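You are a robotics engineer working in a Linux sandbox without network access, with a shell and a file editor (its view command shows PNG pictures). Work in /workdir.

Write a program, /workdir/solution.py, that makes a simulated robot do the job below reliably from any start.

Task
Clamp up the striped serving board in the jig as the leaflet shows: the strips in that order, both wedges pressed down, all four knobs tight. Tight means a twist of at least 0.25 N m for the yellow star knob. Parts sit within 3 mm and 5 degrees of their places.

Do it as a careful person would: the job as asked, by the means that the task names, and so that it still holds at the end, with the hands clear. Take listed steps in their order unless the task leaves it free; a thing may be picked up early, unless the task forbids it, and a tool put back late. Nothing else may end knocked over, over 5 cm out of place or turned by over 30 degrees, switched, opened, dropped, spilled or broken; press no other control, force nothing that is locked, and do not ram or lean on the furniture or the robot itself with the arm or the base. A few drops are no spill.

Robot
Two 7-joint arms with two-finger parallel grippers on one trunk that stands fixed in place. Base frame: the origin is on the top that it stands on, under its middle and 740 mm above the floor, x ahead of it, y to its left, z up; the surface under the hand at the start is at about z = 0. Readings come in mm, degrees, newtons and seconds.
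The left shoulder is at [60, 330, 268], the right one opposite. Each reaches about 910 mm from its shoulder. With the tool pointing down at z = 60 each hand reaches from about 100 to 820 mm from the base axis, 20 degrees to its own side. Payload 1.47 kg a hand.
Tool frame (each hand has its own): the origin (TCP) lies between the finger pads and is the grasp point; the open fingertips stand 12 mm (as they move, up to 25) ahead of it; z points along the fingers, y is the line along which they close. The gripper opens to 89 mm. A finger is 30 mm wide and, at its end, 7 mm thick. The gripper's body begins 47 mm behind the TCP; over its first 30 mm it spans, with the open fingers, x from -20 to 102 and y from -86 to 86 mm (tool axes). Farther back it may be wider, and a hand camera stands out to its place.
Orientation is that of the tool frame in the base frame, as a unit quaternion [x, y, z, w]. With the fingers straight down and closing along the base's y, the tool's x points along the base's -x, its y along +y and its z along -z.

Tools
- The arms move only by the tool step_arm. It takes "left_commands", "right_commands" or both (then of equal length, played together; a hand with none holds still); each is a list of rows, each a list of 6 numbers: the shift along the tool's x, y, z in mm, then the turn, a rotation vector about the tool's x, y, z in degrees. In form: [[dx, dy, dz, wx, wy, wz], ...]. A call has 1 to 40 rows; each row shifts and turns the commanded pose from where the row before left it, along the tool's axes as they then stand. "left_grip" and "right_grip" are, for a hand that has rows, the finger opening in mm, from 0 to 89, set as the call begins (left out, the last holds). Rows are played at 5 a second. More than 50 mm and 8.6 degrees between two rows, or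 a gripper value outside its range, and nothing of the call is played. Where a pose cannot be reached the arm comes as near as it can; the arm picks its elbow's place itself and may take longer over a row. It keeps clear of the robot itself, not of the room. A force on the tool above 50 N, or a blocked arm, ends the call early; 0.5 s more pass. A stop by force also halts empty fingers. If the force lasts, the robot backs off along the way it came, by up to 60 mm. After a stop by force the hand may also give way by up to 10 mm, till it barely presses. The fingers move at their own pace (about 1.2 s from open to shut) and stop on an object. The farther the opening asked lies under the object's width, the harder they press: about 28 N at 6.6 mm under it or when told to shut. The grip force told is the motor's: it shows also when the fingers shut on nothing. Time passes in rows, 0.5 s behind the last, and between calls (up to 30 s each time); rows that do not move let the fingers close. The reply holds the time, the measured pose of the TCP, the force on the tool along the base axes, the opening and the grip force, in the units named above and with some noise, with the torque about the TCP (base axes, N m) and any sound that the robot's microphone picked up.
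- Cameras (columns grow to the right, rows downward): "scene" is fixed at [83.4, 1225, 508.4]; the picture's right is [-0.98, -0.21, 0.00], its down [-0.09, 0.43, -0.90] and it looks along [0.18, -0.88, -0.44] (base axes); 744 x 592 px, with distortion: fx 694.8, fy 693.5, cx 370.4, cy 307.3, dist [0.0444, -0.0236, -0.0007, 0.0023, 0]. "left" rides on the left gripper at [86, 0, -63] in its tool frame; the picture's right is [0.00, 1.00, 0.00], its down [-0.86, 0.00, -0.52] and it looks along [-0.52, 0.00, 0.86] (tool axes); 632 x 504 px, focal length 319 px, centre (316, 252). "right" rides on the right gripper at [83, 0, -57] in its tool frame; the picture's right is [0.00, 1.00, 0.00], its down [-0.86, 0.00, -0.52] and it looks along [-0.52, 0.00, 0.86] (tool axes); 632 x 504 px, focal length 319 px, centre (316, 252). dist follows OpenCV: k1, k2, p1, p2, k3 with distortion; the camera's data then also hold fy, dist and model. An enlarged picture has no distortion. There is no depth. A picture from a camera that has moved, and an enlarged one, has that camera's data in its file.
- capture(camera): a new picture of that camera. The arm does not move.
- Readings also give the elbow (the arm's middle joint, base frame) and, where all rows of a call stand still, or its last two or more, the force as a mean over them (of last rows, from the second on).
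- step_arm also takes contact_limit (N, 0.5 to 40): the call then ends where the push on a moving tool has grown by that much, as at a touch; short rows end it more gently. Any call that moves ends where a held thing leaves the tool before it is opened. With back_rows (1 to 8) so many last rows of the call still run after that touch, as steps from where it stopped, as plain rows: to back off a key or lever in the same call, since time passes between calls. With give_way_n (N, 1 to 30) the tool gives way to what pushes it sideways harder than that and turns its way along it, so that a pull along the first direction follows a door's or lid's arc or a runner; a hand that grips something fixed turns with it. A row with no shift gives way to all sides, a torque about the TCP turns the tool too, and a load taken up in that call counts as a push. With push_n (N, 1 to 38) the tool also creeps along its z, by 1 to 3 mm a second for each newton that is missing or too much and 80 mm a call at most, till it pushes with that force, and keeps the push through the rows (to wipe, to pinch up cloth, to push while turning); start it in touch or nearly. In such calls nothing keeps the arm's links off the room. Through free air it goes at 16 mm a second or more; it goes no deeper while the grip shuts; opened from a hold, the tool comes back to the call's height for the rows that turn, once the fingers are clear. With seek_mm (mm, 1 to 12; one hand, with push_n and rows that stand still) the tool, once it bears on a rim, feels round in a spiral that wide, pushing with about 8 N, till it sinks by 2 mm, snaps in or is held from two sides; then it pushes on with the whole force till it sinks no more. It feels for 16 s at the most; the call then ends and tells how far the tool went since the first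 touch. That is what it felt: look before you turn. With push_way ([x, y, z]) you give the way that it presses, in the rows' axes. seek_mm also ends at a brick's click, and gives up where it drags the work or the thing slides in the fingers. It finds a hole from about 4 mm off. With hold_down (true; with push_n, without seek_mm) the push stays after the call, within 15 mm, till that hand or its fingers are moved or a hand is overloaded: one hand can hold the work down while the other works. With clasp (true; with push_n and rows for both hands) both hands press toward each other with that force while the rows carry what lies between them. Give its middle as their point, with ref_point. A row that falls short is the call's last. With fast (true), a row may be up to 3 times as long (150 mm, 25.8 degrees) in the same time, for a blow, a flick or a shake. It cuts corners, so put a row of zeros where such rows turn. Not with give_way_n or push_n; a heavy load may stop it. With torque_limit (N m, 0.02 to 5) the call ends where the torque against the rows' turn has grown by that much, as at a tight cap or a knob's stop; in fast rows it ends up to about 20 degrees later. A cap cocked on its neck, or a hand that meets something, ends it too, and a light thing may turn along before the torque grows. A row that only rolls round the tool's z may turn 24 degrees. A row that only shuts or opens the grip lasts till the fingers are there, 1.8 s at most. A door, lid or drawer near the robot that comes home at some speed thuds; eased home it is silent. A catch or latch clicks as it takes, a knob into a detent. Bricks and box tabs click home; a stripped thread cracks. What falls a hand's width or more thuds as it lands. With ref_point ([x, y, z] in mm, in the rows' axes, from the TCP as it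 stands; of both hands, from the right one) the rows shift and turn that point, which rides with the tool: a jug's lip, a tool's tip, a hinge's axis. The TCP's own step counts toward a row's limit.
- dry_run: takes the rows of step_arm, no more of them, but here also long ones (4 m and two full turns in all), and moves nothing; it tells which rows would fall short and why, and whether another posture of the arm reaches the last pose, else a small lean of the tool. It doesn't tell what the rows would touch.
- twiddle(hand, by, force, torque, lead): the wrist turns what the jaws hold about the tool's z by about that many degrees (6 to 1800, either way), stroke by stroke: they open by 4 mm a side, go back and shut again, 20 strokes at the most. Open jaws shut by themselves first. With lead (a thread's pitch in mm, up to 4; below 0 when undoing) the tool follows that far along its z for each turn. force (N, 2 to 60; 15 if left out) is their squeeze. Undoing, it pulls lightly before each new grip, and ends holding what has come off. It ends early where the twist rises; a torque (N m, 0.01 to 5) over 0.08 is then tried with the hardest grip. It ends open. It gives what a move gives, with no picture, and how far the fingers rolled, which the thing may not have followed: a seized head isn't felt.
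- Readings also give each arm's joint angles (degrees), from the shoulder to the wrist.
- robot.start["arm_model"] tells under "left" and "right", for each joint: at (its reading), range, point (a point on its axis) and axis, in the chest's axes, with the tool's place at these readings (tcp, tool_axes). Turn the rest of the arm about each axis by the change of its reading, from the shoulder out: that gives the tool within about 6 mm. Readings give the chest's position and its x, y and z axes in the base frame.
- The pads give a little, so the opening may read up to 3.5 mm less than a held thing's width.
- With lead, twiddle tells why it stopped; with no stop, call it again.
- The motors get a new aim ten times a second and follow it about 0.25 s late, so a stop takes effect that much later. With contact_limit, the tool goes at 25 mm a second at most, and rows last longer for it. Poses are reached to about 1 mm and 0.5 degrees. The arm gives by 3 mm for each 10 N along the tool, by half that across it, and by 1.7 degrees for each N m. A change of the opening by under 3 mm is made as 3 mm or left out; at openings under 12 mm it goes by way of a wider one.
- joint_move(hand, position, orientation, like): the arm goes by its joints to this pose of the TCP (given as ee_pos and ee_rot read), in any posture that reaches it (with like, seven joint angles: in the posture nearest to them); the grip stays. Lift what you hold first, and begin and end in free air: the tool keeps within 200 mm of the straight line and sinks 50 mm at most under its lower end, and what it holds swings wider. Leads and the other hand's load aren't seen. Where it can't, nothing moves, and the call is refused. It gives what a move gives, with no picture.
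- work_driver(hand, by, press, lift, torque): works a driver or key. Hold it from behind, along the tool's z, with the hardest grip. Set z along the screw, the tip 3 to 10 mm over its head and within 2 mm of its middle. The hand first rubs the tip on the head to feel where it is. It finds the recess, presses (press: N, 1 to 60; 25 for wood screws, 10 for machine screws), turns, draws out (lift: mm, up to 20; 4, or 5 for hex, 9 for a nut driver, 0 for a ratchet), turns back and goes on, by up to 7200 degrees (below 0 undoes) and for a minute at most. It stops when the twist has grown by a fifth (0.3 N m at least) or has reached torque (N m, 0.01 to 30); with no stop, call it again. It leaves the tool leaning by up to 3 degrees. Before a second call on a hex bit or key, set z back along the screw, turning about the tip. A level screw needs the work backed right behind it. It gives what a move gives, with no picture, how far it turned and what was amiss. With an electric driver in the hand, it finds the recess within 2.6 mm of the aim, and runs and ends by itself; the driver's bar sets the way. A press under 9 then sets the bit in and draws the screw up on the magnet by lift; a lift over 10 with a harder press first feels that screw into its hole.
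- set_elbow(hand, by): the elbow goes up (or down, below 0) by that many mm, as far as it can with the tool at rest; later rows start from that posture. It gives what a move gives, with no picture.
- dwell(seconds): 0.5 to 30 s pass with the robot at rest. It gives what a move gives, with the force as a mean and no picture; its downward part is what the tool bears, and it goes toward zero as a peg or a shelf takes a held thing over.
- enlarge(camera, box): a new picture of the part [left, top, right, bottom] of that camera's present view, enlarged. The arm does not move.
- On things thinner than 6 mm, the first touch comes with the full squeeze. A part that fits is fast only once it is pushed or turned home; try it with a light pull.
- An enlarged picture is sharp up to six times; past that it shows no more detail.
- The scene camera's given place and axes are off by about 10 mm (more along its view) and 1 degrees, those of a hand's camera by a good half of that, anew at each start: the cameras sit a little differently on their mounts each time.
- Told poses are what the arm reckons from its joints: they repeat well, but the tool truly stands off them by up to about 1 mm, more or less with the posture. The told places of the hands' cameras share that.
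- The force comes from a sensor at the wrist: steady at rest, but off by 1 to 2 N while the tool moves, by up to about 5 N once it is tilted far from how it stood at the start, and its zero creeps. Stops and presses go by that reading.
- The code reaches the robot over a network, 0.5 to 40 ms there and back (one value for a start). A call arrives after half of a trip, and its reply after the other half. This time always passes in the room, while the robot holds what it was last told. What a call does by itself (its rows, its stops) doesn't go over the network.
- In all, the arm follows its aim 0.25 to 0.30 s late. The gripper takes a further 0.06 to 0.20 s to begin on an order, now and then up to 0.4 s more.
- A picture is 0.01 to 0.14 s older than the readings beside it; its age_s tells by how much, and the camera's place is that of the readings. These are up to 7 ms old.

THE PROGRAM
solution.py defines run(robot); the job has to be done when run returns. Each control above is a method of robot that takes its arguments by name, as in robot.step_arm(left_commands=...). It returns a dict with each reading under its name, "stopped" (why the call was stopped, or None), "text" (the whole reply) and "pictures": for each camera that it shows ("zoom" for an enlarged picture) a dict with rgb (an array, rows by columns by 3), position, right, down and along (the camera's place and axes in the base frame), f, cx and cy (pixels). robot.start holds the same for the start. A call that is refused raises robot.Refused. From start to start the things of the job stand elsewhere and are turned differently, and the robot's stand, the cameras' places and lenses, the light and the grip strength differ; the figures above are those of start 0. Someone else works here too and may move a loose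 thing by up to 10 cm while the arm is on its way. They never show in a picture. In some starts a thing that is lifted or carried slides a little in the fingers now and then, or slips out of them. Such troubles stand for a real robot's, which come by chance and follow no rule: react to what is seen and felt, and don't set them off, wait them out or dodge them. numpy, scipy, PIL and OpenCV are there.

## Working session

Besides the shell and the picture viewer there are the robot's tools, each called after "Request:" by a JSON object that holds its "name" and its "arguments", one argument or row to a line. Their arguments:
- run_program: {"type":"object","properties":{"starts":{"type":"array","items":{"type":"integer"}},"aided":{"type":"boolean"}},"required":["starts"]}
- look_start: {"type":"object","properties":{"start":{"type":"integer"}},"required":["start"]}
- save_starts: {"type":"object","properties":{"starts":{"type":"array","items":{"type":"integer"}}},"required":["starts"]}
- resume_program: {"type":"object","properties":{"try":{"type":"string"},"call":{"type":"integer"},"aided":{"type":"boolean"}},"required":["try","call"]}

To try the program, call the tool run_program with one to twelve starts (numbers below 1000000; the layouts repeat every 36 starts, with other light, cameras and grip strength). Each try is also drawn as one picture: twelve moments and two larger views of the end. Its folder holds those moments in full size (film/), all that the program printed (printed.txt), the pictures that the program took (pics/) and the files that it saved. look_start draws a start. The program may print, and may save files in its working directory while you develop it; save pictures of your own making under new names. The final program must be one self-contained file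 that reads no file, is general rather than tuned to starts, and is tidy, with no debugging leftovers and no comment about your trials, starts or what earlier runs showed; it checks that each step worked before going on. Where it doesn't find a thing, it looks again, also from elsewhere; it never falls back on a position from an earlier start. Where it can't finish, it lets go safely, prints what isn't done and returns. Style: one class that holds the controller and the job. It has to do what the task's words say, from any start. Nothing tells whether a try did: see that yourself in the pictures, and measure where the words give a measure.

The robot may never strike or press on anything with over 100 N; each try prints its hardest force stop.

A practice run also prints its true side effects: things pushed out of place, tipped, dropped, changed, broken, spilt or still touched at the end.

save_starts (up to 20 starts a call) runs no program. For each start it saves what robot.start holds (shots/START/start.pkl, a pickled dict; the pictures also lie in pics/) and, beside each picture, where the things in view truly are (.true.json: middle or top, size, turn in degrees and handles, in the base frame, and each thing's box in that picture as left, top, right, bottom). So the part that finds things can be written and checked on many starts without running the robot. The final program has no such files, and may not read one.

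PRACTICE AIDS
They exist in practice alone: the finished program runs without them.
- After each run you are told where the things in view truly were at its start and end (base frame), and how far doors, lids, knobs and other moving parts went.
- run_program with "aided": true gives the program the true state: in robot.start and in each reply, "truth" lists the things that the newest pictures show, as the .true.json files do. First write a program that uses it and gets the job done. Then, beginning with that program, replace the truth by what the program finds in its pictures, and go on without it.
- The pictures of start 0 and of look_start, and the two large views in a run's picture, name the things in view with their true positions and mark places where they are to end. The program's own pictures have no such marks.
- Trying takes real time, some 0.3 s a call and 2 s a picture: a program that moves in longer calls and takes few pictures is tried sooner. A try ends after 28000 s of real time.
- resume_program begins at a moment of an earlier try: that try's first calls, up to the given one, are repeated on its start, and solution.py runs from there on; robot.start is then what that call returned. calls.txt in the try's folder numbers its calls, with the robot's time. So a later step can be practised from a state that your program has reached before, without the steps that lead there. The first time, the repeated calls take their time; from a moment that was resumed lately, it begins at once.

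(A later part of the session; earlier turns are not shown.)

```bash
cd /workdir; cat dev/build.sh; cat dev/x_twist.py; wc -l src/*.py solution.py
```

```text
#!/bin/bash
# build.sh final | build.sh [STOP [RESUME]]
cd /workdir
cat src/[a-z]_*.py > solution.py
if [ "$1" != final ]; then printf '\nINJECT = '${INJECT:-0}'\nSTOP = %s\nRESUME = "/workdir/%s"\n' "${1:-None}" "$2" >> solution.py; cat dev/hook.py >> solution.py; fi
python3 -c "import ast;ast.parse(open('solution.py').read())"


_all = BoardClamper.tighten_all
def trial(c, tag, stud, step, count):
    c.round_knob(stud, 0.5); before = c.knob_angle(stud)
    c.round_knob(stud, 0.5); c.play([STILL] * 3); zero = c.reading("torque")[2]
    c.grip(26); c.play([STILL] * 3); out = [c.reading("torque")[2] - zero]; width = c.reading("opening")
    for _ in range(count):
        c.play([[0, 0, 0, 0, 0, step / 2]] * 2 + [STILL] * 2); out.append(c.reading("torque")[2] - zero)
    c.grip(46); after = c.knob_angle(stud)
    print(tag, stud, 'fingers', step * count, 'knob', (before - after + 180) % 360 - 180, 'T', ' '.join('%.2f' % t for t in out))
def tighten_all(c):
    for stud in STUDS: c.tighten(stud)
    for stud in STUDS[::2]: trial(c, 'round1', stud, 3, 8)
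    _all(c)
    c.call('dwell', seconds=30)
    for stud in STUDS: trial(c, 'end', stud, 3, 8)
    for stud in STUDS[::2]: trial(c, 'undo', stud, -3, 8)
BoardClamper.tighten_all = tighten_all
   126 src/a_geometry.py
   110 src/b_robot.py
   162 src/c_things.py
   210 src/d_views.py
   219 src/e_parts.py
    82 src/f_plans.py
  1025 src/g_job.py
  2064 solution.py
  3998 total
```

```bash
cd /workdir; grep -n "def " src/g_job.py | sed -n 1,200p; sed -n '/def round_knob/,/def recover/p' src/g_job.py
```

```text
15:    def __init__(self, robot):
34:    def load(self):
37:    def told(self, hand):
41:    def tool(self, hand=None):
46:    def reading(self, name):
49:    def call(self, control, **arguments):
62:    def play(self, rows, **options):
67:    def grip(self, opening):
70:    def move(self, *frames, step=25, **options):
73:    def reach(self, *frames, exact=True):
87:    def rise(self, height):
90:    def feel(self, target, force, slow, step=2):
100:    def surroundings(self, hand, margin=0):
111:    def covers(self, but=None, hand=None, margin=0):
124:    def obstacles(self, but=None, hand=None, ground=0, margin=SELF_MARGIN):
128:    def body(self):
133:    def route(self, goal, ways):
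150:    def travel(self, goal, detour=True):
168:    def swing(self, end):
188:    def parking(self, hand):
193:    def use(self, hand):
198:    def pose_costs(self, hand, frames, body, margin):
208:    def blame(self, hand, frames):
217:    def go_to_any(self, frames, opening, height):
230:    def look(self):
238:    def share_shown(self, hand, tool, points, planes):
249:    def look_at(self, points, distance, but=None, unlike=(), stay=False, along=None):
281:    def look_over(self, x, y, distance, **options):
285:    def find_jig(self):
295:    def calibrate(self, views):
313:    def track_jig(self, *views, guess=None):
327:    def refind_jig(self):
341:    def hover(self, frame):
348:    def notice(self, view):
364:    def forget(self, part):
367:    def recognise(self, view, group, outline):
383:    def surplus(self, kind):
386:    def missing(self, kinds):
389:    def heap_choices(self, kind, view, spot, reach):
396:    def scan(self, x, y, kinds):
405:    def search(self, kinds):
416:    def survey(self):
438:    def inspect(self, part):
472:    def faces_about(self, wedge):
479:    def check(self, kind, goal, slack):
497:    def pick_costs(self, hand, part, frame):
502:    def place_costs(self, hand, part, goal, costs):
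516:    def direct_plan(self, part, frame, goal):
526:    def free_spots(self, part, rest):
541:    def onward_cost(self, part, spot, goal, number):
551:    def landing_plan(self, part, goal, number, limit):
570:    def relay_plan(self, part, goal):
581:    def aside_plan(self, part):
588:    def plan(self, kind, goal):
612:    def take(self, part, number):
642:    def lift(self):
650:    def release(self, spare, height=60):
655:    def put_down(self, spot):
663:    def put_aside(self):
676:    def drag(self, part):
698:    def hand_over(self):
721:    def fetch(self, kind, goal):
749:    def lower(self, goal, offset, start, depth):
764:    def insert(self, goal, depth, offsets):
783:    def recover(self):
798:    def lay_strip(self, number):
825:    def lay_pressure_bar(self):
834:    def set_wedge(self, x):
843:    def press_wedge(self, x):
853:    def lay_oak_bar(self, x):
859:    def stroke_range(self, hand, stud):
871:    def roll(self, angle, step=24, **options):
875:    def start_knob(self, stud):
898:    def review_knob(self, stud):
911:    def round_knob(self, stud, share):
930:    def run_down(self, stud, limit=None):
953:    def knob_angle(self, stud):
960:    def tighten(self, stud):
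969:    def tighten_all(self):
977:    def attempt(self, name, step, *arguments):
990:    def finish(self):
999:    def steps(self):
1015:    def work(self):
1024:def run(robot):
    def round_knob(self, stud, share):
        """Sets the open fingers round a knob, this share into the stroke; returns the stroke's angle."""
        knob = self.knobs[stud]
        first, angle = self.stroke_range(knob.hand, stud)
        middle = max(STUD_TOP + 10 - PITCH * knob.turned / 360, BOARD + 29)
        frame = shift(*knob.offset) @ raised(first, middle + fingertip(35.5)) @ turn(z=share * angle)
        if self.hand == knob.hand and norm((self.tool() - self.jig @ frame)[:3, 3]) < 8:
            rolled = (untwist(inv(self.jig @ first) @ self.tool())[5] + 30) % 360 - 30
            self.roll(share * angle - rolled)
            self.reach(self.jig @ frame)
        else:
            self.use(knob.hand)
            self.hover(raised(frame, 70))
            self.grip(46)
            self.reach(raised(self.jig @ frame, 28))
            if self.feel(self.jig @ frame, 6, 28) > 3:
                raise RuntimeError("the fingers met something")
        return angle

    def run_down(self, stud, limit=None):
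        """Turns a knob down its stud, by so many degrees in all or till it meets the bar."""
        if stud not in self.knobs:
            self.start_knob(stud)
        knob = self.knobs[stud]
        for _ in range(40):
            if limit and knob.turned >= limit:
                return self.rise(50)
            angle = self.round_knob(stud, 0)
            angle = min(angle, limit - knob.turned) if limit else angle
            self.grip(26)
            if abs(self.reading("opening") - 36) > 2.5:
                self.review_knob(stud)
                raise RuntimeError("the fingers didn't shut on the knob")
            start = inv(self.jig) @ self.tool()
            knob.offset += start[:3, 1] * (start[:2, 1] @ (start[:2, 3] - stud - knob.offset[:2]))
            free = self.roll(angle, push_n=3, torque_limit=0.15)
            knob.turned += angle if free else untwist(inv(self.jig @ start) @ self.tool())[5] % 360
            self.grip(46)
            if not free and knob.turned > 1500:
                return self.rise(50)
        raise RuntimeError("the knob doesn't come down")

    def knob_angle(self, stud):
        """Lifts the hand off a knob and sees where its line points."""
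        self.rise(70)
        seat, view = self.jig @ shift(*stud, BOARD + 29), self.look()
        fit = best_fit([(KNOB, seat @ turn(z=yaw)) for yaw in (0, 24, 48)], [view], [])
        return pointer_angle(view, raised(pose(seat[:3, :3], fit.frame[:3, 3]), 11))

    def tighten(self, stud):
        """Twists a knob till it resists, and returns its angle."""
        for _ in range(6):
            angle = self.round_knob(stud, 0.5)
            if "torque asked" in self.call("twiddle", hand=self.hand, by=min(angle / 2, 108),
                                           force=40, torque=0.4, lead=PITCH):
                return self.knob_angle(stud)
        raise RuntimeError("the knob doesn't get tight")

    def tighten_all(self):
        """Goes round the knobs till they have stopped turning, since the work settles under them."""
        angles = np.array([self.tighten(stud) for stud in STUDS])
        for _ in range(5):
            before, angles = angles, np.array([self.tighten(stud) for stud in STUDS])
            if abs((angles - before + 180) % 360 - 180).max() < 15:
                break

    def attempt(self, name, step, *arguments):
        """Does a step, and tidies up and tries again where it goes wrong; false if it stays undone."""
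        for setbacks in range(10):
            try:
                if setbacks:
                    self.recover()
                step(*arguments)
                return True
            except RuntimeError as trouble:
                print(f"{name}: {trouble}.")
                self.setbacks.append((self.hand, self.aim))
        return False

    def finish(self):
        """Lets go of whatever is held, on top of what lies under it if need be, and stands back."""
        for self.hand in sorted(HANDS, key=lambda hand: hand != self.hand):
            if self.load:
                self.feel(raised(self.tool(), -self.tool()[2, 3]), 4, 120)
                self.release(12)
            self.grip(self.reading("opening") + 8)
            self.travel(self.parking(self.hand))

    def steps(self):
        return ([("Finding the jig and the parts", self.survey)]
                + [(f"Laying strip {k + 1}", self.lay_strip, k) for k in range(len(STRIPS))]
                + [("Laying the pressure bar", self.lay_pressure_bar)]
                + [("Setting a wedge", self.set_wedge, x) for x in GUIDES]
                + [("Pressing a wedge", self.press_wedge, x) for x in GUIDES]
                + [("Laying an oak bar", self.lay_oak_bar, x) for x in (-96, 96)]
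                + [step for x in (-96, 96) for step in (
                    ("Starting a knob", self.start_knob, (x, -108)),
                    ("Running a knob down", self.run_down, (x, -108), 1400),
                    ("Starting a knob", self.start_knob, (x, 108)),
                    ("Running a knob down", self.run_down, (x, 108)),
                    ("Running a knob down", self.run_down, (x, -108)))]
                + [("Pressing a wedge again", self.press_wedge, x) for x in GUIDES]
                + [("Tightening the knobs", self.tighten_all)])

    def work(self):
        steps = self.steps()
        while steps and self.attempt(*steps[0]):
            steps.pop(0)
        if steps:
            print("Not done:", "; ".join(step[0].lower() for step in steps))
        self.attempt("Standing back", self.finish)


def run(robot):
    BoardClamper(robot).work()
```

```bash
cd /workdir; cat dev/hook.py; sed -n '/def pointer_angle/,/^def /p' src/*.py
```

```text
# ---- development hook (not part of the final program)
import pickle, time, sys, os, traceback, builtins
np.set_printoptions(suppress=True, precision=1, linewidth=200)
_log = open('log.txt', 'w'); _n = [0, 0]; _t0 = time.time()
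def L(*a): builtins.print(*a, file=_log, flush=True)
def print(*a): builtins.print(*a); L('##', *a)
def _who():
    f = sys._getframe(2); out = []
    while f and len(out) < 12:
        if f.f_code.co_name in BoardClamper.__dict__ and f.f_code.co_name not in ('play', 'call', 'work', 'attempt', 'move'): out.append(f.f_code.co_name)
        f = f.f_back
    return '<'.join(out[:4])
_call = BoardClamper.call
def call(self, control, **k):
    if time.time() - _t0 > 5000: print('DEV TIMEOUT'); raise SystemExit
    _n[0] += 1; who = _who(); h = self.hand; err = None
    try: out = _call(self, control, **k)
    except RuntimeError as e: err = e; out = None; L(_n[0], 'EXC', e)
    r = self.state
    if out == 'refused': L(_n[0], 'REFUSED', control, who, k.get('position')); return out
    S = self.state; rows = k.get(h + '_commands', [])
    opts = {a: b for a, b in k.items() if not a.endswith('_commands') and a not in ('camera', 'hand', 'orientation', 'like', 'position', 'ref_point')}
    if control != 'capture':
        extra = ' | '.join(l for l in r['text'].split('\n') if not l.startswith(('left_', 'right_', 'chest', 'time_s', 'left joints', 'right joints', 'stopped', 'stops so')))
        L(_n[0], '%.0f/%.0f' % (S['time_s'], time.time() - _t0), h[0], control[:4], who, len(rows), opts or '', 'p', S[h + '_ee_pos'], 'F', S[h + '_contact_force'], 'T%.2f,%.2f,%.2f' % tuple(S[h + '_torque']), 'o', S[h + '_opening'], 'q', np.int32(S[h + '_joint angles']), (r.get('stopped') or '')[:110], extra[:250])
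    if err: raise err
    return out
BoardClamper.call = call
_look = BoardClamper.look
def look(self):
    v = _look(self); _n[1] += 1; v.n = _n[0]; os.makedirs('v', exist_ok=True)
    L(_n[0], 'LOOK', sys._getframe(1).f_code.co_name, sys._getframe(2).f_code.co_name)
    cv2.imwrite('v/%04d.png' % v.n, v.rgb[..., ::-1])
    lite = lambda P: [(KINDS.index(p.kind), p.frame) for p in P]
    pickle.dump(dict(tool=v.tool, mount=self.arms[self.hand].mount, told=v.told, joints=v.joints, zeros=self.arms[self.hand].zeros, hand=self.hand, opening=v.opening, jig=self.jig, loose=lite(self.loose), placed=lite(self.placed),
                     load=self.load and (KINDS.index(self.load.kind), self.load.held), who=sys._getframe(1).f_code.co_name + '<' + sys._getframe(2).f_code.co_name, truth=self.state.get('truth')), open('v/%04d.pkl' % v.n, 'wb'))
    return v
BoardClamper.look = look
_fit = fit_part
def fit_part(kind, frame, *a, **k):
    f = _fit(kind, frame, *a, **k); who = sys._getframe(1).f_code.co_name
    if who in ('take', 'check') or sys._getframe(2).f_code.co_name == 'faces_about': L('   fit', who, kind.name, '%.2f %.2f' % (f.score, f.agreement), untwist(inv(frame) @ f.frame))
    return f
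_sh = sharpest_step
def sharpest_step(*a):
    r = _sh(*a); L('   step %.2f' % r); return r
def _wrap(name, show):
    old = getattr(BoardClamper, name)
    def new(self, *a, **k):
        j = self.jig; r = old(self, *a, **k); L('  ', name, show(self, r, j, *a)); return r
    setattr(BoardClamper, name, new)
_ls = lambda s: ' '.join('%s(%.0f,%.0f,%.0f%s)' % (p.kind.name[:4] * (p.kind is not STAND) or 'STND', *p.frame[:3, 3], ' up%.1f' % p.frame[2, 2] if p.kind is KNOB and p.frame[2, 2] < .98 else '') for p in s.loose)
_wrap('track_jig', lambda s, r, j, *a: (r, untwist(inv(j) @ s.jig)[[0, 1, 5]]))
_wrap('calibrate', lambda s, r, j, *a: (untwist(s.arms[s.hand].mount), untwist(s.jig)[[0, 1, 5]], s.arms[s.hand].zeros * 10))
_wrap('survey', lambda s, r, j, *a: (_ls(s), [k.name for k in s.missing(KINDS)], untwist(s.room[0][0] @ shift(-100, 0, -152.5) @ turn(y=-24))))
_wrap('inspect', lambda s, r, j, *a: _ls(s))
_wrap('take', lambda s, r, j, *a: untwist(s.load.held))
_wrap('tighten', lambda s, r, j, *a: (a, '%.1f' % r))
_wrap('feel', lambda s, r, j, *a: '%.1f' % r)
_wrap('plan', lambda s, r, j, *a: (r.part.kind.name, r.part.frame[:3, 3], r.hand, round(float(r.cost), 1), 'direct' if hasattr(r, 'twin') else r.spot[:3, 3] if hasattr(r, 'spot') else 'aside', untwist(r.part.kind.grasps.frame[r.grasp])))
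_att = BoardClamper.attempt
def attempt(self, name, step, *a):
    L('==== %s %s call %d' % (name, a, _n[0]))
    lite = lambda P: [dict(vars(p), kind=KINDS.index(p.kind)) for p in P]
    pickle.dump(dict(start=self.robot.start, hand=self.hand, jig=self.jig, arms=self.arms, room=self.room, loose=lite(self.loose), placed=lite(self.placed), k=self._k, knobs=self.knobs, n=_n[0], setbacks=self.setbacks), open('state_%d.pkl' % _n[0], 'wb'))
    self._k += 1
    if STOP is not None and self._k > STOP: raise SystemExit
    return _att(self, name, step, *a)
BoardClamper.attempt = attempt
def run(robot):
    class R:
        def __getattr__(s, n): return getattr(robot, n)
        def dry_run(s, **k):
            _n[0] += 1; r = robot.dry_run(**k); L(_n[0], 'dry', r['text'][:330].replace('\n', ' ')); return r
    r = R(); st = None
    if RESUME.endswith('.pkl'):
        st = pickle.load(open(RESUME, 'rb')); r.start = st['start']; _n[0] = int(RESUME.split('_')[-1][:-4])
    c = BoardClamper(r); c._k = 0
    if st:
        c.state.update(robot.start); c._k = st['k']
        for a in ('hand', 'jig', 'arms', 'room', 'knobs', 'setbacks'): setattr(c, a, st.get(a, getattr(c, a)))
        for h in st.get('mounts', ()): c.arms[h].mount = st['mounts'][h]
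        for a in ('loose', 'placed'): setattr(c, a, [Record(**dict(p, kind=KINDS[p['kind']])) for p in st[a]])
        steps = c.steps()[st['k']:]; c.steps = lambda: steps
    try: c.work()
    except SystemExit: pass
    except Exception: print(traceback.format_exc())
    L('END', time.time() - _t0)
if INJECT:
    _due = [None]; _take = BoardClamper.take; _call2 = BoardClamper.call; _rng = []; _drops = []
    def take(self, part, number):
        if not _rng: _rng.append(np.random.default_rng([INJECT, int(abs(self.jig[:2, 3]).sum() * 100)]))
        _take(self, part, number); k = self.load.kind
        chance = 0.55 if k is WEDGE else 0.5 if k is KNOB else 0.4 if k is PRESSURE_BAR else 0.3 if k is OAK else 0.15
        if len(self.loads) == 1 and _drops.count(k.name) < 2 and len(_drops) < 7 and _rng[0].random() < chance: _due[0] = int(_rng[0].integers(1, 5))
    def call(self, control, **k):
        if _due[0] is not None and control != 'capture':
            _due[0] -= 1
            if _due[0] < 0 and self.load and self.tool()[2, 3] < 190:
                _due[0] = None; load = self.loads.pop(self.hand); _drops.append(load.kind.name)
                _call2(self, 'step_arm', **{self.hand + '_commands': [STILL], self.hand + '_grip': load.width + 6.0})
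                raise RuntimeError('INJECTED drop')
            if not self.load: _due[0] = None
        return _call2(self, control, **k)
    BoardClamper.take = take; BoardClamper.call = call
def pointer_angle(view, top):
    """The angle about a frame on a knob's top at which the view has the knob's dark line."""
    spots = moved(top, [ring(radius, range(360), 0) for radius in range(9, 15)])
    shade = sample(view.rgb, project(view, spots))[..., 0].mean(0)
    return (2 * shade - np.roll(shade, 12) - np.roll(shade, -12)).argmin()


def blobs(view, group, covers):
```

```bash
cd /workdir; ls runs | tail -5; tail -22 solution.py; sed -i 's/time.time() - _t0 > 5000/time.time() - _t0 > 6000/' solution.py; python3 -c "import ast;ast.parse(open('solution.py').read())"; grep -n "^INJECT\|^STOP\|^RESUME" solution.py
```

```text
041_start108
041_start109
041_start110
041_start111
042_start109
            if not self.load: _due[0] = None
        return _call2(self, control, **k)
    BoardClamper.take = take; BoardClamper.call = call


_all = BoardClamper.tighten_all
def trial(c, tag, stud, step, count):
    c.round_knob(stud, 0.5); before = c.knob_angle(stud)
    c.round_knob(stud, 0.5); c.play([STILL] * 3); zero = c.reading("torque")[2]
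    c.grip(26); c.play([STILL] * 3); out = [c.reading("torque")[2] - zero]; width = c.reading("opening")
    for _ in range(count):
        c.play([[0, 0, 0, 0, 0, step / 2]] * 2 + [STILL] * 2); out.append(c.reading("torque")[2] - zero)
    c.grip(46); after = c.knob_angle(stud)
    print(tag, stud, 'fingers', step * count, 'knob', (before - after + 180) % 360 - 180, 'T', ' '.join('%.2f' % t for t in out))
def tighten_all(c):
    for stud in STUDS: c.tighten(stud)
    for stud in STUDS[::2]: trial(c, 'round1', stud, 3, 8)
    _all(c)
    c.call('dwell', seconds=30)
    for stud in STUDS: trial(c, 'end', stud, 3, 8)
    for stud in STUDS[::2]: trial(c, 'undo', stud, -3, 8)
BoardClamper.tighten_all = tighten_all
1936:INJECT = 0
1937:STOP = None
1938:RESUME = "/workdir/"
```

Request:
{"name": "run_program", "arguments": {
  "starts": [112,113,140,145],
  "aided": true
}}

```text
start 112: the program ran to its end; ended at 2913 s after 1623 calls; force stops 0; side effects: none; picture: runs/043_start112/film.png
truly, at the start (base frame, mm): clamping jig middle [426.0, 217.0, 40.0], turned -9.0 degrees; cherry strip middle [215.0, 582.0, 13.0], turned 175.0 degrees; narrow maple strip middle [370.0, 40.0, 13.0], turned 0.0 degrees; walnut strip middle [469.0, 422.0, 13.0], turned 10.0 degrees; wide maple strip middle [401.0, 653.0, 13.0], turned 1.0 degrees; walnut strip middle [414.0, 702.0, 13.0], turned -177.0 degrees; narrow maple strip middle [285.0, 486.0, 13.0], turned -1.0 degrees; cherry strip middle [430.0, -6.0, 13.0], turned -1.0 degrees; pressure bar middle [342.0, -71.0, 22.0], turned 10.0 degrees; wedge middle [133.0, 47.0, 7.0], turned 112.0 degrees; oak clamping bar middle [398.0, -149.0, 9.0], turned -87.0 degrees; oak clamping bar middle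 [392.0, -249.0, 9.0], turned -91.0 degrees; yellow star knob middle [186.0, 244.0, 11.0], turned -121.0 degrees; yellow star knob middle [273.0, 411.0, 11.0], turned -127.0 degrees; yellow star knob middle [169.0, 349.0, 11.0], turned 59.0 degrees; wedge stand middle [210.0, 125.0, 15.0], turned -90.0 degrees
truly, at the end (base frame, mm): clamping jig middle [427.0, 218.0, 40.0], turned -9.0 degrees; cherry strip middle [422.0, 183.0, 40.0], turned 171.0 degrees; narrow maple strip middle [437.0, 279.0, 40.0], turned -9.0 degrees; walnut strip middle [433.0, 263.0, 40.0], turned -9.0 degrees; wide maple strip middle [430.0, 240.0, 40.0], turned 171.0 degrees; walnut strip middle [427.0, 218.0, 40.0], turned -9.0 degrees; narrow maple strip middle [425.0, 202.0, 40.0], turned -9.0 degrees; cherry strip middle [440.0, 298.0, 40.0], turned -9.0 degrees; pressure bar middle [418.0, 161.0, 50.0], turned -9.0 degrees; wedge middle [366.0, 148.0, 59.0], turned -9.0 degrees; oak clamping bar middle [330.0, 232.0, 62.0], turned 171.0 degrees; wedge middle [465.0, 133.0, 59.0], turned -9.0 degrees; oak clamping bar middle [522.0, 202.0, 62.0], turned -9.0 degrees; yellow star knob middle [506.0, 96.0, 82.0], turned -114.0 degrees; yellow star knob middle [348.0, 339.0, 82.0], turned 113.0 degrees; yellow star knob middle [315.0, 126.0, 82.0], turned -38.0 degrees
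round1 (-96, -108) fingers 24 knob 9 T 0.07 0.01 0.13 -0.08 0.08 0.43 0.30 0.32 0.47
round1 (96, -108) fingers 24 knob 21 T 0.12 0.38 0.36 0.20 0.27 0.42 0.25 0.38 0.13
end (-96, -108) fingers 24 knob 0 T -0.01 0.33 0.40 0.14 0.08 0.22 0.18 0.08 -0.04
end (-96, 108) fingers 24 knob -1 T -0.30 -0.12 0.47 0.43 0.40 0.43 0.40 0.34 0.29
end (96, -108) fingers 24 knob 0 T 0.02 0.08 0.19 0.12 0.09 -0.02 0.13 0.29 0.44
end (96, 108) fingers 24 knob -1 T 0.12 0.29 0.05 0.16 0.02 0.00 -0.03 0.45 0.33
undo (-96, -108) fingers -24 knob -3 T 0.15 0.17 -0.45 -0.38 -0.39 -0.36 -0.31 -0.38 -0.18
undo (96, -108) fingers -24 knob -3 T 0.00 -0.01 -0.18 -0.16 -0.11 -0.02 -0.16 -0.30 -0.33

start 113: the program ran to its end; ended at 2749 s after 1477 calls; force stops 0; side effects: none; picture: runs/043_start113/film.png
truly, at the start (base frame, mm): clamping jig middle [433.0, 197.0, 40.0], turned 173.0 degrees; cherry strip middle [360.0, 474.0, 13.0], turned 2.0 degrees; narrow maple strip middle [380.0, 7.0, 13.0], turned -10.0 degrees; walnut strip middle [406.0, 379.0, 13.0], turned -7.0 degrees; wide maple strip middle [375.0, 565.0, 13.0], turned 0.0 degrees; walnut strip middle [305.0, 678.0, 13.0], turned -155.0 degrees; narrow maple strip middle [476.0, 432.0, 13.0], turned 1.0 degrees; cherry strip middle [385.0, -58.0, 13.0], turned 5.0 degrees; pressure bar middle [393.0, -118.0, 22.0], turned 4.0 degrees; wedge middle [216.0, -32.0, 7.0], turned -17.0 degrees; oak clamping bar middle [473.0, -181.0, 9.0], turned -87.0 degrees; wedge middle [99.0, 97.0, 7.0], turned -122.0 degrees; oak clamping bar middle [458.0, -269.0, 9.0], turned -93.0 degrees; yellow star knob middle [180.0, 342.0, 11.0], turned -165.0 degrees; yellow star knob middle [189.0, 452.0, 11.0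], turned -12.0 degrees; yellow star knob middle [99.0, 168.0, 11.0], turned -47.0 degrees
truly, at the end (base frame, mm): clamping jig middle [433.0, 197.0, 40.0], turned 173.0 degrees; cherry strip middle [438.0, 231.0, 41.0], turned -7.0 degrees; narrow maple strip middle [427.0, 135.0, 40.0], turned 173.0 degrees; walnut strip middle [434.0, 196.0, 40.0], turned -7.0 degrees; wide maple strip middle [430.0, 174.0, 40.0], turned -7.0 degrees; walnut strip middle [427.0, 151.0, 40.0], turned 173.0 degrees; narrow maple strip middle [435.0, 212.0, 40.0], turned -7.0 degrees; cherry strip middle [425.0, 116.0, 40.0], turned -7.0 degrees; pressure bar middle [439.0, 253.0, 50.0], turned 173.0 degrees; wedge middle [492.0, 268.0, 59.0], turned 173.0 degrees; oak clamping bar middle [529.0, 185.0, 62.0], turned -7.0 degrees; wedge middle [393.0, 280.0, 59.0], turned 173.0 degrees; oak clamping bar middle [338.0, 209.0, 62.0], turned -7.0 degrees; yellow star knob middle [349.0, 315.0, 82.0], turned 28.0 degrees; yellow star knob middle [324.0, 100.0, 82.0], turned -157.0 degrees; yellow star knob middle [517.0, 78.0, 82.0], turned 120.0 degrees
Laying strip 3: the fingers met something.
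round1 (-96, -108) fingers 24 knob 21 T -0.05 0.24 0.11 0.08 0.14 0.26 0.40 0.42 0.36
round1 (96, -108) fingers 24 knob 4 T 0.28 0.49 0.31 0.25 0.17 -0.04 -0.02 0.11 0.07
end (-96, -108) fingers 24 knob 1 T -0.01 0.20 0.17 0.12 0.05 0.03 0.02 -0.02 0.01
end (-96, 108) fingers 24 knob -1 T 0.22 0.57 0.43 0.37 0.40 0.35 0.30 0.27 0.14
end (96, -108) fingers 24 knob 2 T -0.27 0.49 0.30 0.28 0.35 0.43 0.42 0.35 0.09
end (96, 108) fingers 24 knob 0 T -0.03 0.01 0.32 0.60 0.49 0.53 0.45 0.28 0.38
undo (-96, -108) fingers -24 knob -10 T 0.21 0.00 0.07 -0.04 -0.17 -0.30 -0.45 -0.24 -0.12
undo (96, -108) fingers -24 knob -3 T -0.35 -0.56 -0.42 -0.11 -0.12 -0.34 -0.22 -0.10 -0.14

start 140: the program ran to its end; ended at 2656 s after 1503 calls; force stops 0; side effects: none; picture: runs/043_start140/film.png
truly, at the start (base frame, mm): clamping jig middle [319.0, -17.0, 40.0], turned 89.0 degrees; cherry strip middle [305.0, 316.0, 13.0], turned -2.0 degrees; narrow maple strip middle [332.0, -205.0, 13.0], turned -3.0 degrees; walnut strip middle [95.0, 75.0, 13.0], turned 81.0 degrees; wide maple strip middle [326.0, 369.0, 13.0], turned -1.0 degrees; walnut strip middle [347.0, 480.0, 13.0], turned -172.0 degrees; narrow maple strip middle [121.0, 230.0, 13.0], turned -2.0 degrees; cherry strip middle [421.0, -281.0, 13.0], turned 166.0 degrees; pressure bar middle [339.0, -519.0, 22.0], turned -168.0 degrees; wedge middle [335.0, 254.0, 7.0], turned 6.0 degrees; oak clamping bar middle [392.0, -360.0, 9.0], turned -89.0 degrees; wedge middle [81.0, -132.0, 7.0], turned -46.0 degrees; oak clamping bar middle [271.0, -429.0, 9.0], turned -91.0 degrees; yellow star knob middle [407.0, 262.0, 11.0], turned -175.0 degrees; yellow star knob middle [225.0, -329.0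, 11.0], turned 152.0 degrees; yellow star knob middle [161.0, 19.0, 11.0], turned 86.0 degrees
truly, at the end (base frame, mm): clamping jig middle [319.0, -17.0, 40.0], turned 89.0 degrees; cherry strip middle [354.0, -18.0, 41.0], turned -91.0 degrees; narrow maple strip middle [257.0, -16.0, 40.0], turned 89.0 degrees; walnut strip middle [273.0, -16.0, 40.0], turned 89.0 degrees; wide maple strip middle [296.0, -17.0, 40.0], turned -91.0 degrees; walnut strip middle [319.0, -17.0, 40.0], turned -91.0 degrees; narrow maple strip middle [335.0, -17.0, 41.0], turned 89.0 degrees; cherry strip middle [238.0, -15.0, 40.0], turned -91.0 degrees; pressure bar middle [376.0, -18.0, 50.0], turned 89.0 degrees; oak clamping bar middle [318.0, -114.0, 62.0], turned -92.0 degrees; wedge middle [398.0, 32.0, 59.0], turned 89.0 degrees; oak clamping bar middle [322.0, 79.0, 62.0], turned -91.0 degrees; yellow star knob middle [429.0, 78.0, 82.0], turned 75.0 degrees; yellow star knob middle [209.0, -112.0, 82.0], turned 162.0 degrees; yellow star knob middle [213.0, 82.0, 82.0], turned 152.0 degrees
Laying strip 1: the cherry strip isn't where it was seen.
round1 (-96, -108) fingers 24 knob 18 T -0.17 0.42 0.43 0.41 0.15 0.40 0.29 0.47 0.20
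round1 (96, -108) fingers 24 knob 19 T -0.18 0.36 0.37 0.12 0.16 0.13 0.32 0.15 0.39
end (-96, -108) fingers 24 knob 14 T -0.23 0.06 0.11 0.35 0.47 0.29 0.50 0.34 0.47
end (-96, 108) fingers 24 knob 1 T 0.21 0.36 0.41 0.46 0.47 0.38 0.28 0.11 0.03
end (96, -108) fingers 24 knob 12 T -0.09 0.07 -0.20 0.05 0.36 0.27 0.48 0.39 0.28
end (96, 108) fingers 24 knob -1 T -0.07 0.11 -0.05 0.45 0.40 0.49 0.32 0.44 0.17
undo (-96, -108) fingers -24 knob -6 T 0.16 -0.22 -0.04 -0.01 0.11 -0.16 -0.25 -0.54 -0.51
undo (96, -108) fingers -24 knob -7 T 0.16 -0.22 -0.08 -0.08 -0.03 -0.04 -0.29 -0.51 -0.19

start 145: the program ran to its end; ended at 2424 s after 1370 calls; force stops 0; side effects: none; picture: runs/043_start145/film.png
truly, at the start (base frame, mm): clamping jig middle [427.0, 17.0, 40.0], turned -176.0 degrees; cherry strip middle [375.0, 348.0, 13.0], turned -2.0 degrees; narrow maple strip middle [370.0, -163.0, 13.0], turned -7.0 degrees; walnut strip middle [456.0, 228.0, 13.0], turned 12.0 degrees; wide maple strip middle [335.0, 425.0, 13.0], turned -5.0 degrees; walnut strip middle [416.0, 493.0, 13.0], turned -3.0 degrees; narrow maple strip middle [433.0, 293.0, 13.0], turned -1.0 degrees; cherry strip middle [353.0, -443.0, 13.0], turned 173.0 degrees; pressure bar middle [326.0, -237.0, 22.0], turned 1.0 degrees; wedge middle [163.0, 46.0, 7.0], turned -48.0 degrees; oak clamping bar middle [358.0, -314.0, 9.0], turned -95.0 degrees; wedge middle [143.0, -201.0, 7.0], turned 47.0 degrees; oak clamping bar middle [364.0, -373.0, 9.0], turned -88.0 degrees; yellow star knob middle [217.0, 180.0, 11.0], turned 178.0 degrees; yellow star knob middle [232.0, 251.0, 11.0], turned -20.0 degrees; yellow star knob middle [209.0, 119.0, 11.0], turned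 108.0 degrees
truly, at the end (base frame, mm): clamping jig middle [428.0, 17.0, 40.0], turned -176.0 degrees; cherry strip middle [426.0, 52.0, 40.0], turned 4.0 degrees; narrow maple strip middle [434.0, -45.0, 40.0], turned 4.0 degrees; walnut strip middle [432.0, -29.0, 40.0], turned 4.0 degrees; wide maple strip middle [430.0, -6.0, 40.0], turned 4.0 degrees; walnut strip middle [429.0, 17.0, 40.0], turned 4.0 degrees; narrow maple strip middle [427.0, 33.0, 40.0], turned 4.0 degrees; cherry strip middle [434.0, -64.0, 40.0], turned -176.0 degrees; pressure bar middle [425.0, 74.0, 50.0], turned 4.0 degrees; wedge middle [374.0, 91.0, 59.0], turned -176.0 degrees; oak clamping bar middle [526.0, 23.0, 62.0], turned -176.0 degrees; wedge middle [473.0, 98.0, 59.0], turned -176.0 degrees; oak clamping bar middle [331.0, 10.0, 62.0], turned 3.0 degrees; yellow star knob middle [532.0, -84.0, 82.0], turned -123.0 degrees; yellow star knob middle [324.0, 118.0, 82.0], turned 65.0 degrees; yellow star knob middle [517.0, 131.0, 82.0], turned 171.0 degrees
Setting a wedge: the part slipped out of the fingers.
round1 (-96, -108) fingers 24 knob 4 T 0.10 0.40 0.53 0.54 0.55 0.47 0.37 0.32 0.33
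round1 (96, -108) fingers 24 knob 1 T 0.04 0.44 0.19 0.36 0.08 0.23 0.11 0.10 0.00
end (-96, -108) fingers 24 knob 1 T 0.04 0.17 0.10 0.00 0.18 0.61 0.46 0.51 0.43
end (-96, 108) fingers 24 knob -1 T 0.04 0.27 0.04 0.13 0.08 -0.18 -0.03 0.35 0.36
end (96, -108) fingers 24 knob 2 T 0.19 0.26 0.43 0.37 0.20 0.10 0.00 0.10 -0.05
end (96, 108) fingers 24 knob 1 T 0.05 0.48 0.52 0.44 0.30 0.33 0.26 0.21 0.14
undo (-96, -108) fingers -24 knob 0 T 0.04 -0.35 -0.21 -0.21 -0.07 -0.10 0.02 -0.15 -0.48
undo (96, -108) fingers -24 knob -2 T 0.16 -0.11 -0.42 -0.46 -0.48 -0.30 -0.39 -0.26 -0.26
```

```bash
cd /workdir; dev/build.sh final; for s in 112 113 140 145; do echo == $s; grep "^   tighten " runs/043_start$s/log.txt | awk '{printf "%s ", $NF; if (NR%4==0) print ""}'; grep -ci "crack" runs/043_start$s/log.txt; done
```

```text
== 112
'55.0') '117.0') '339.0') '246.0') 
'329.0') '117.0') '316.0') '246.0') 
'327.0') '117.0') '250.0') '247.0') 
'330.0') '117.0') '250.0') '247.0') 
0
== 113
'80.0') '301.0') '293.0') '27.0') 
'54.0') '302.0') '212.0') '27.0') 
'13.0') '302.0') '211.0') '27.0') 
'9.0') '301.0') '210.0') '27.0') 
0
== 140
'300.0') '68.0') '29.0') '60.0') 
'279.0') '68.0') '345.0') '60.0') 
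'261.0') '68.0') '349.0') '61.0') 
'260.0') '68.0') '346.0') '60.0') 
0
== 145
'355.0') '51.0') '236.0') '192.0') 
'344.0') '50.0') '237.0') '192.0') 
'344.0') '51.0') '236.0') '193.0') 
0
```

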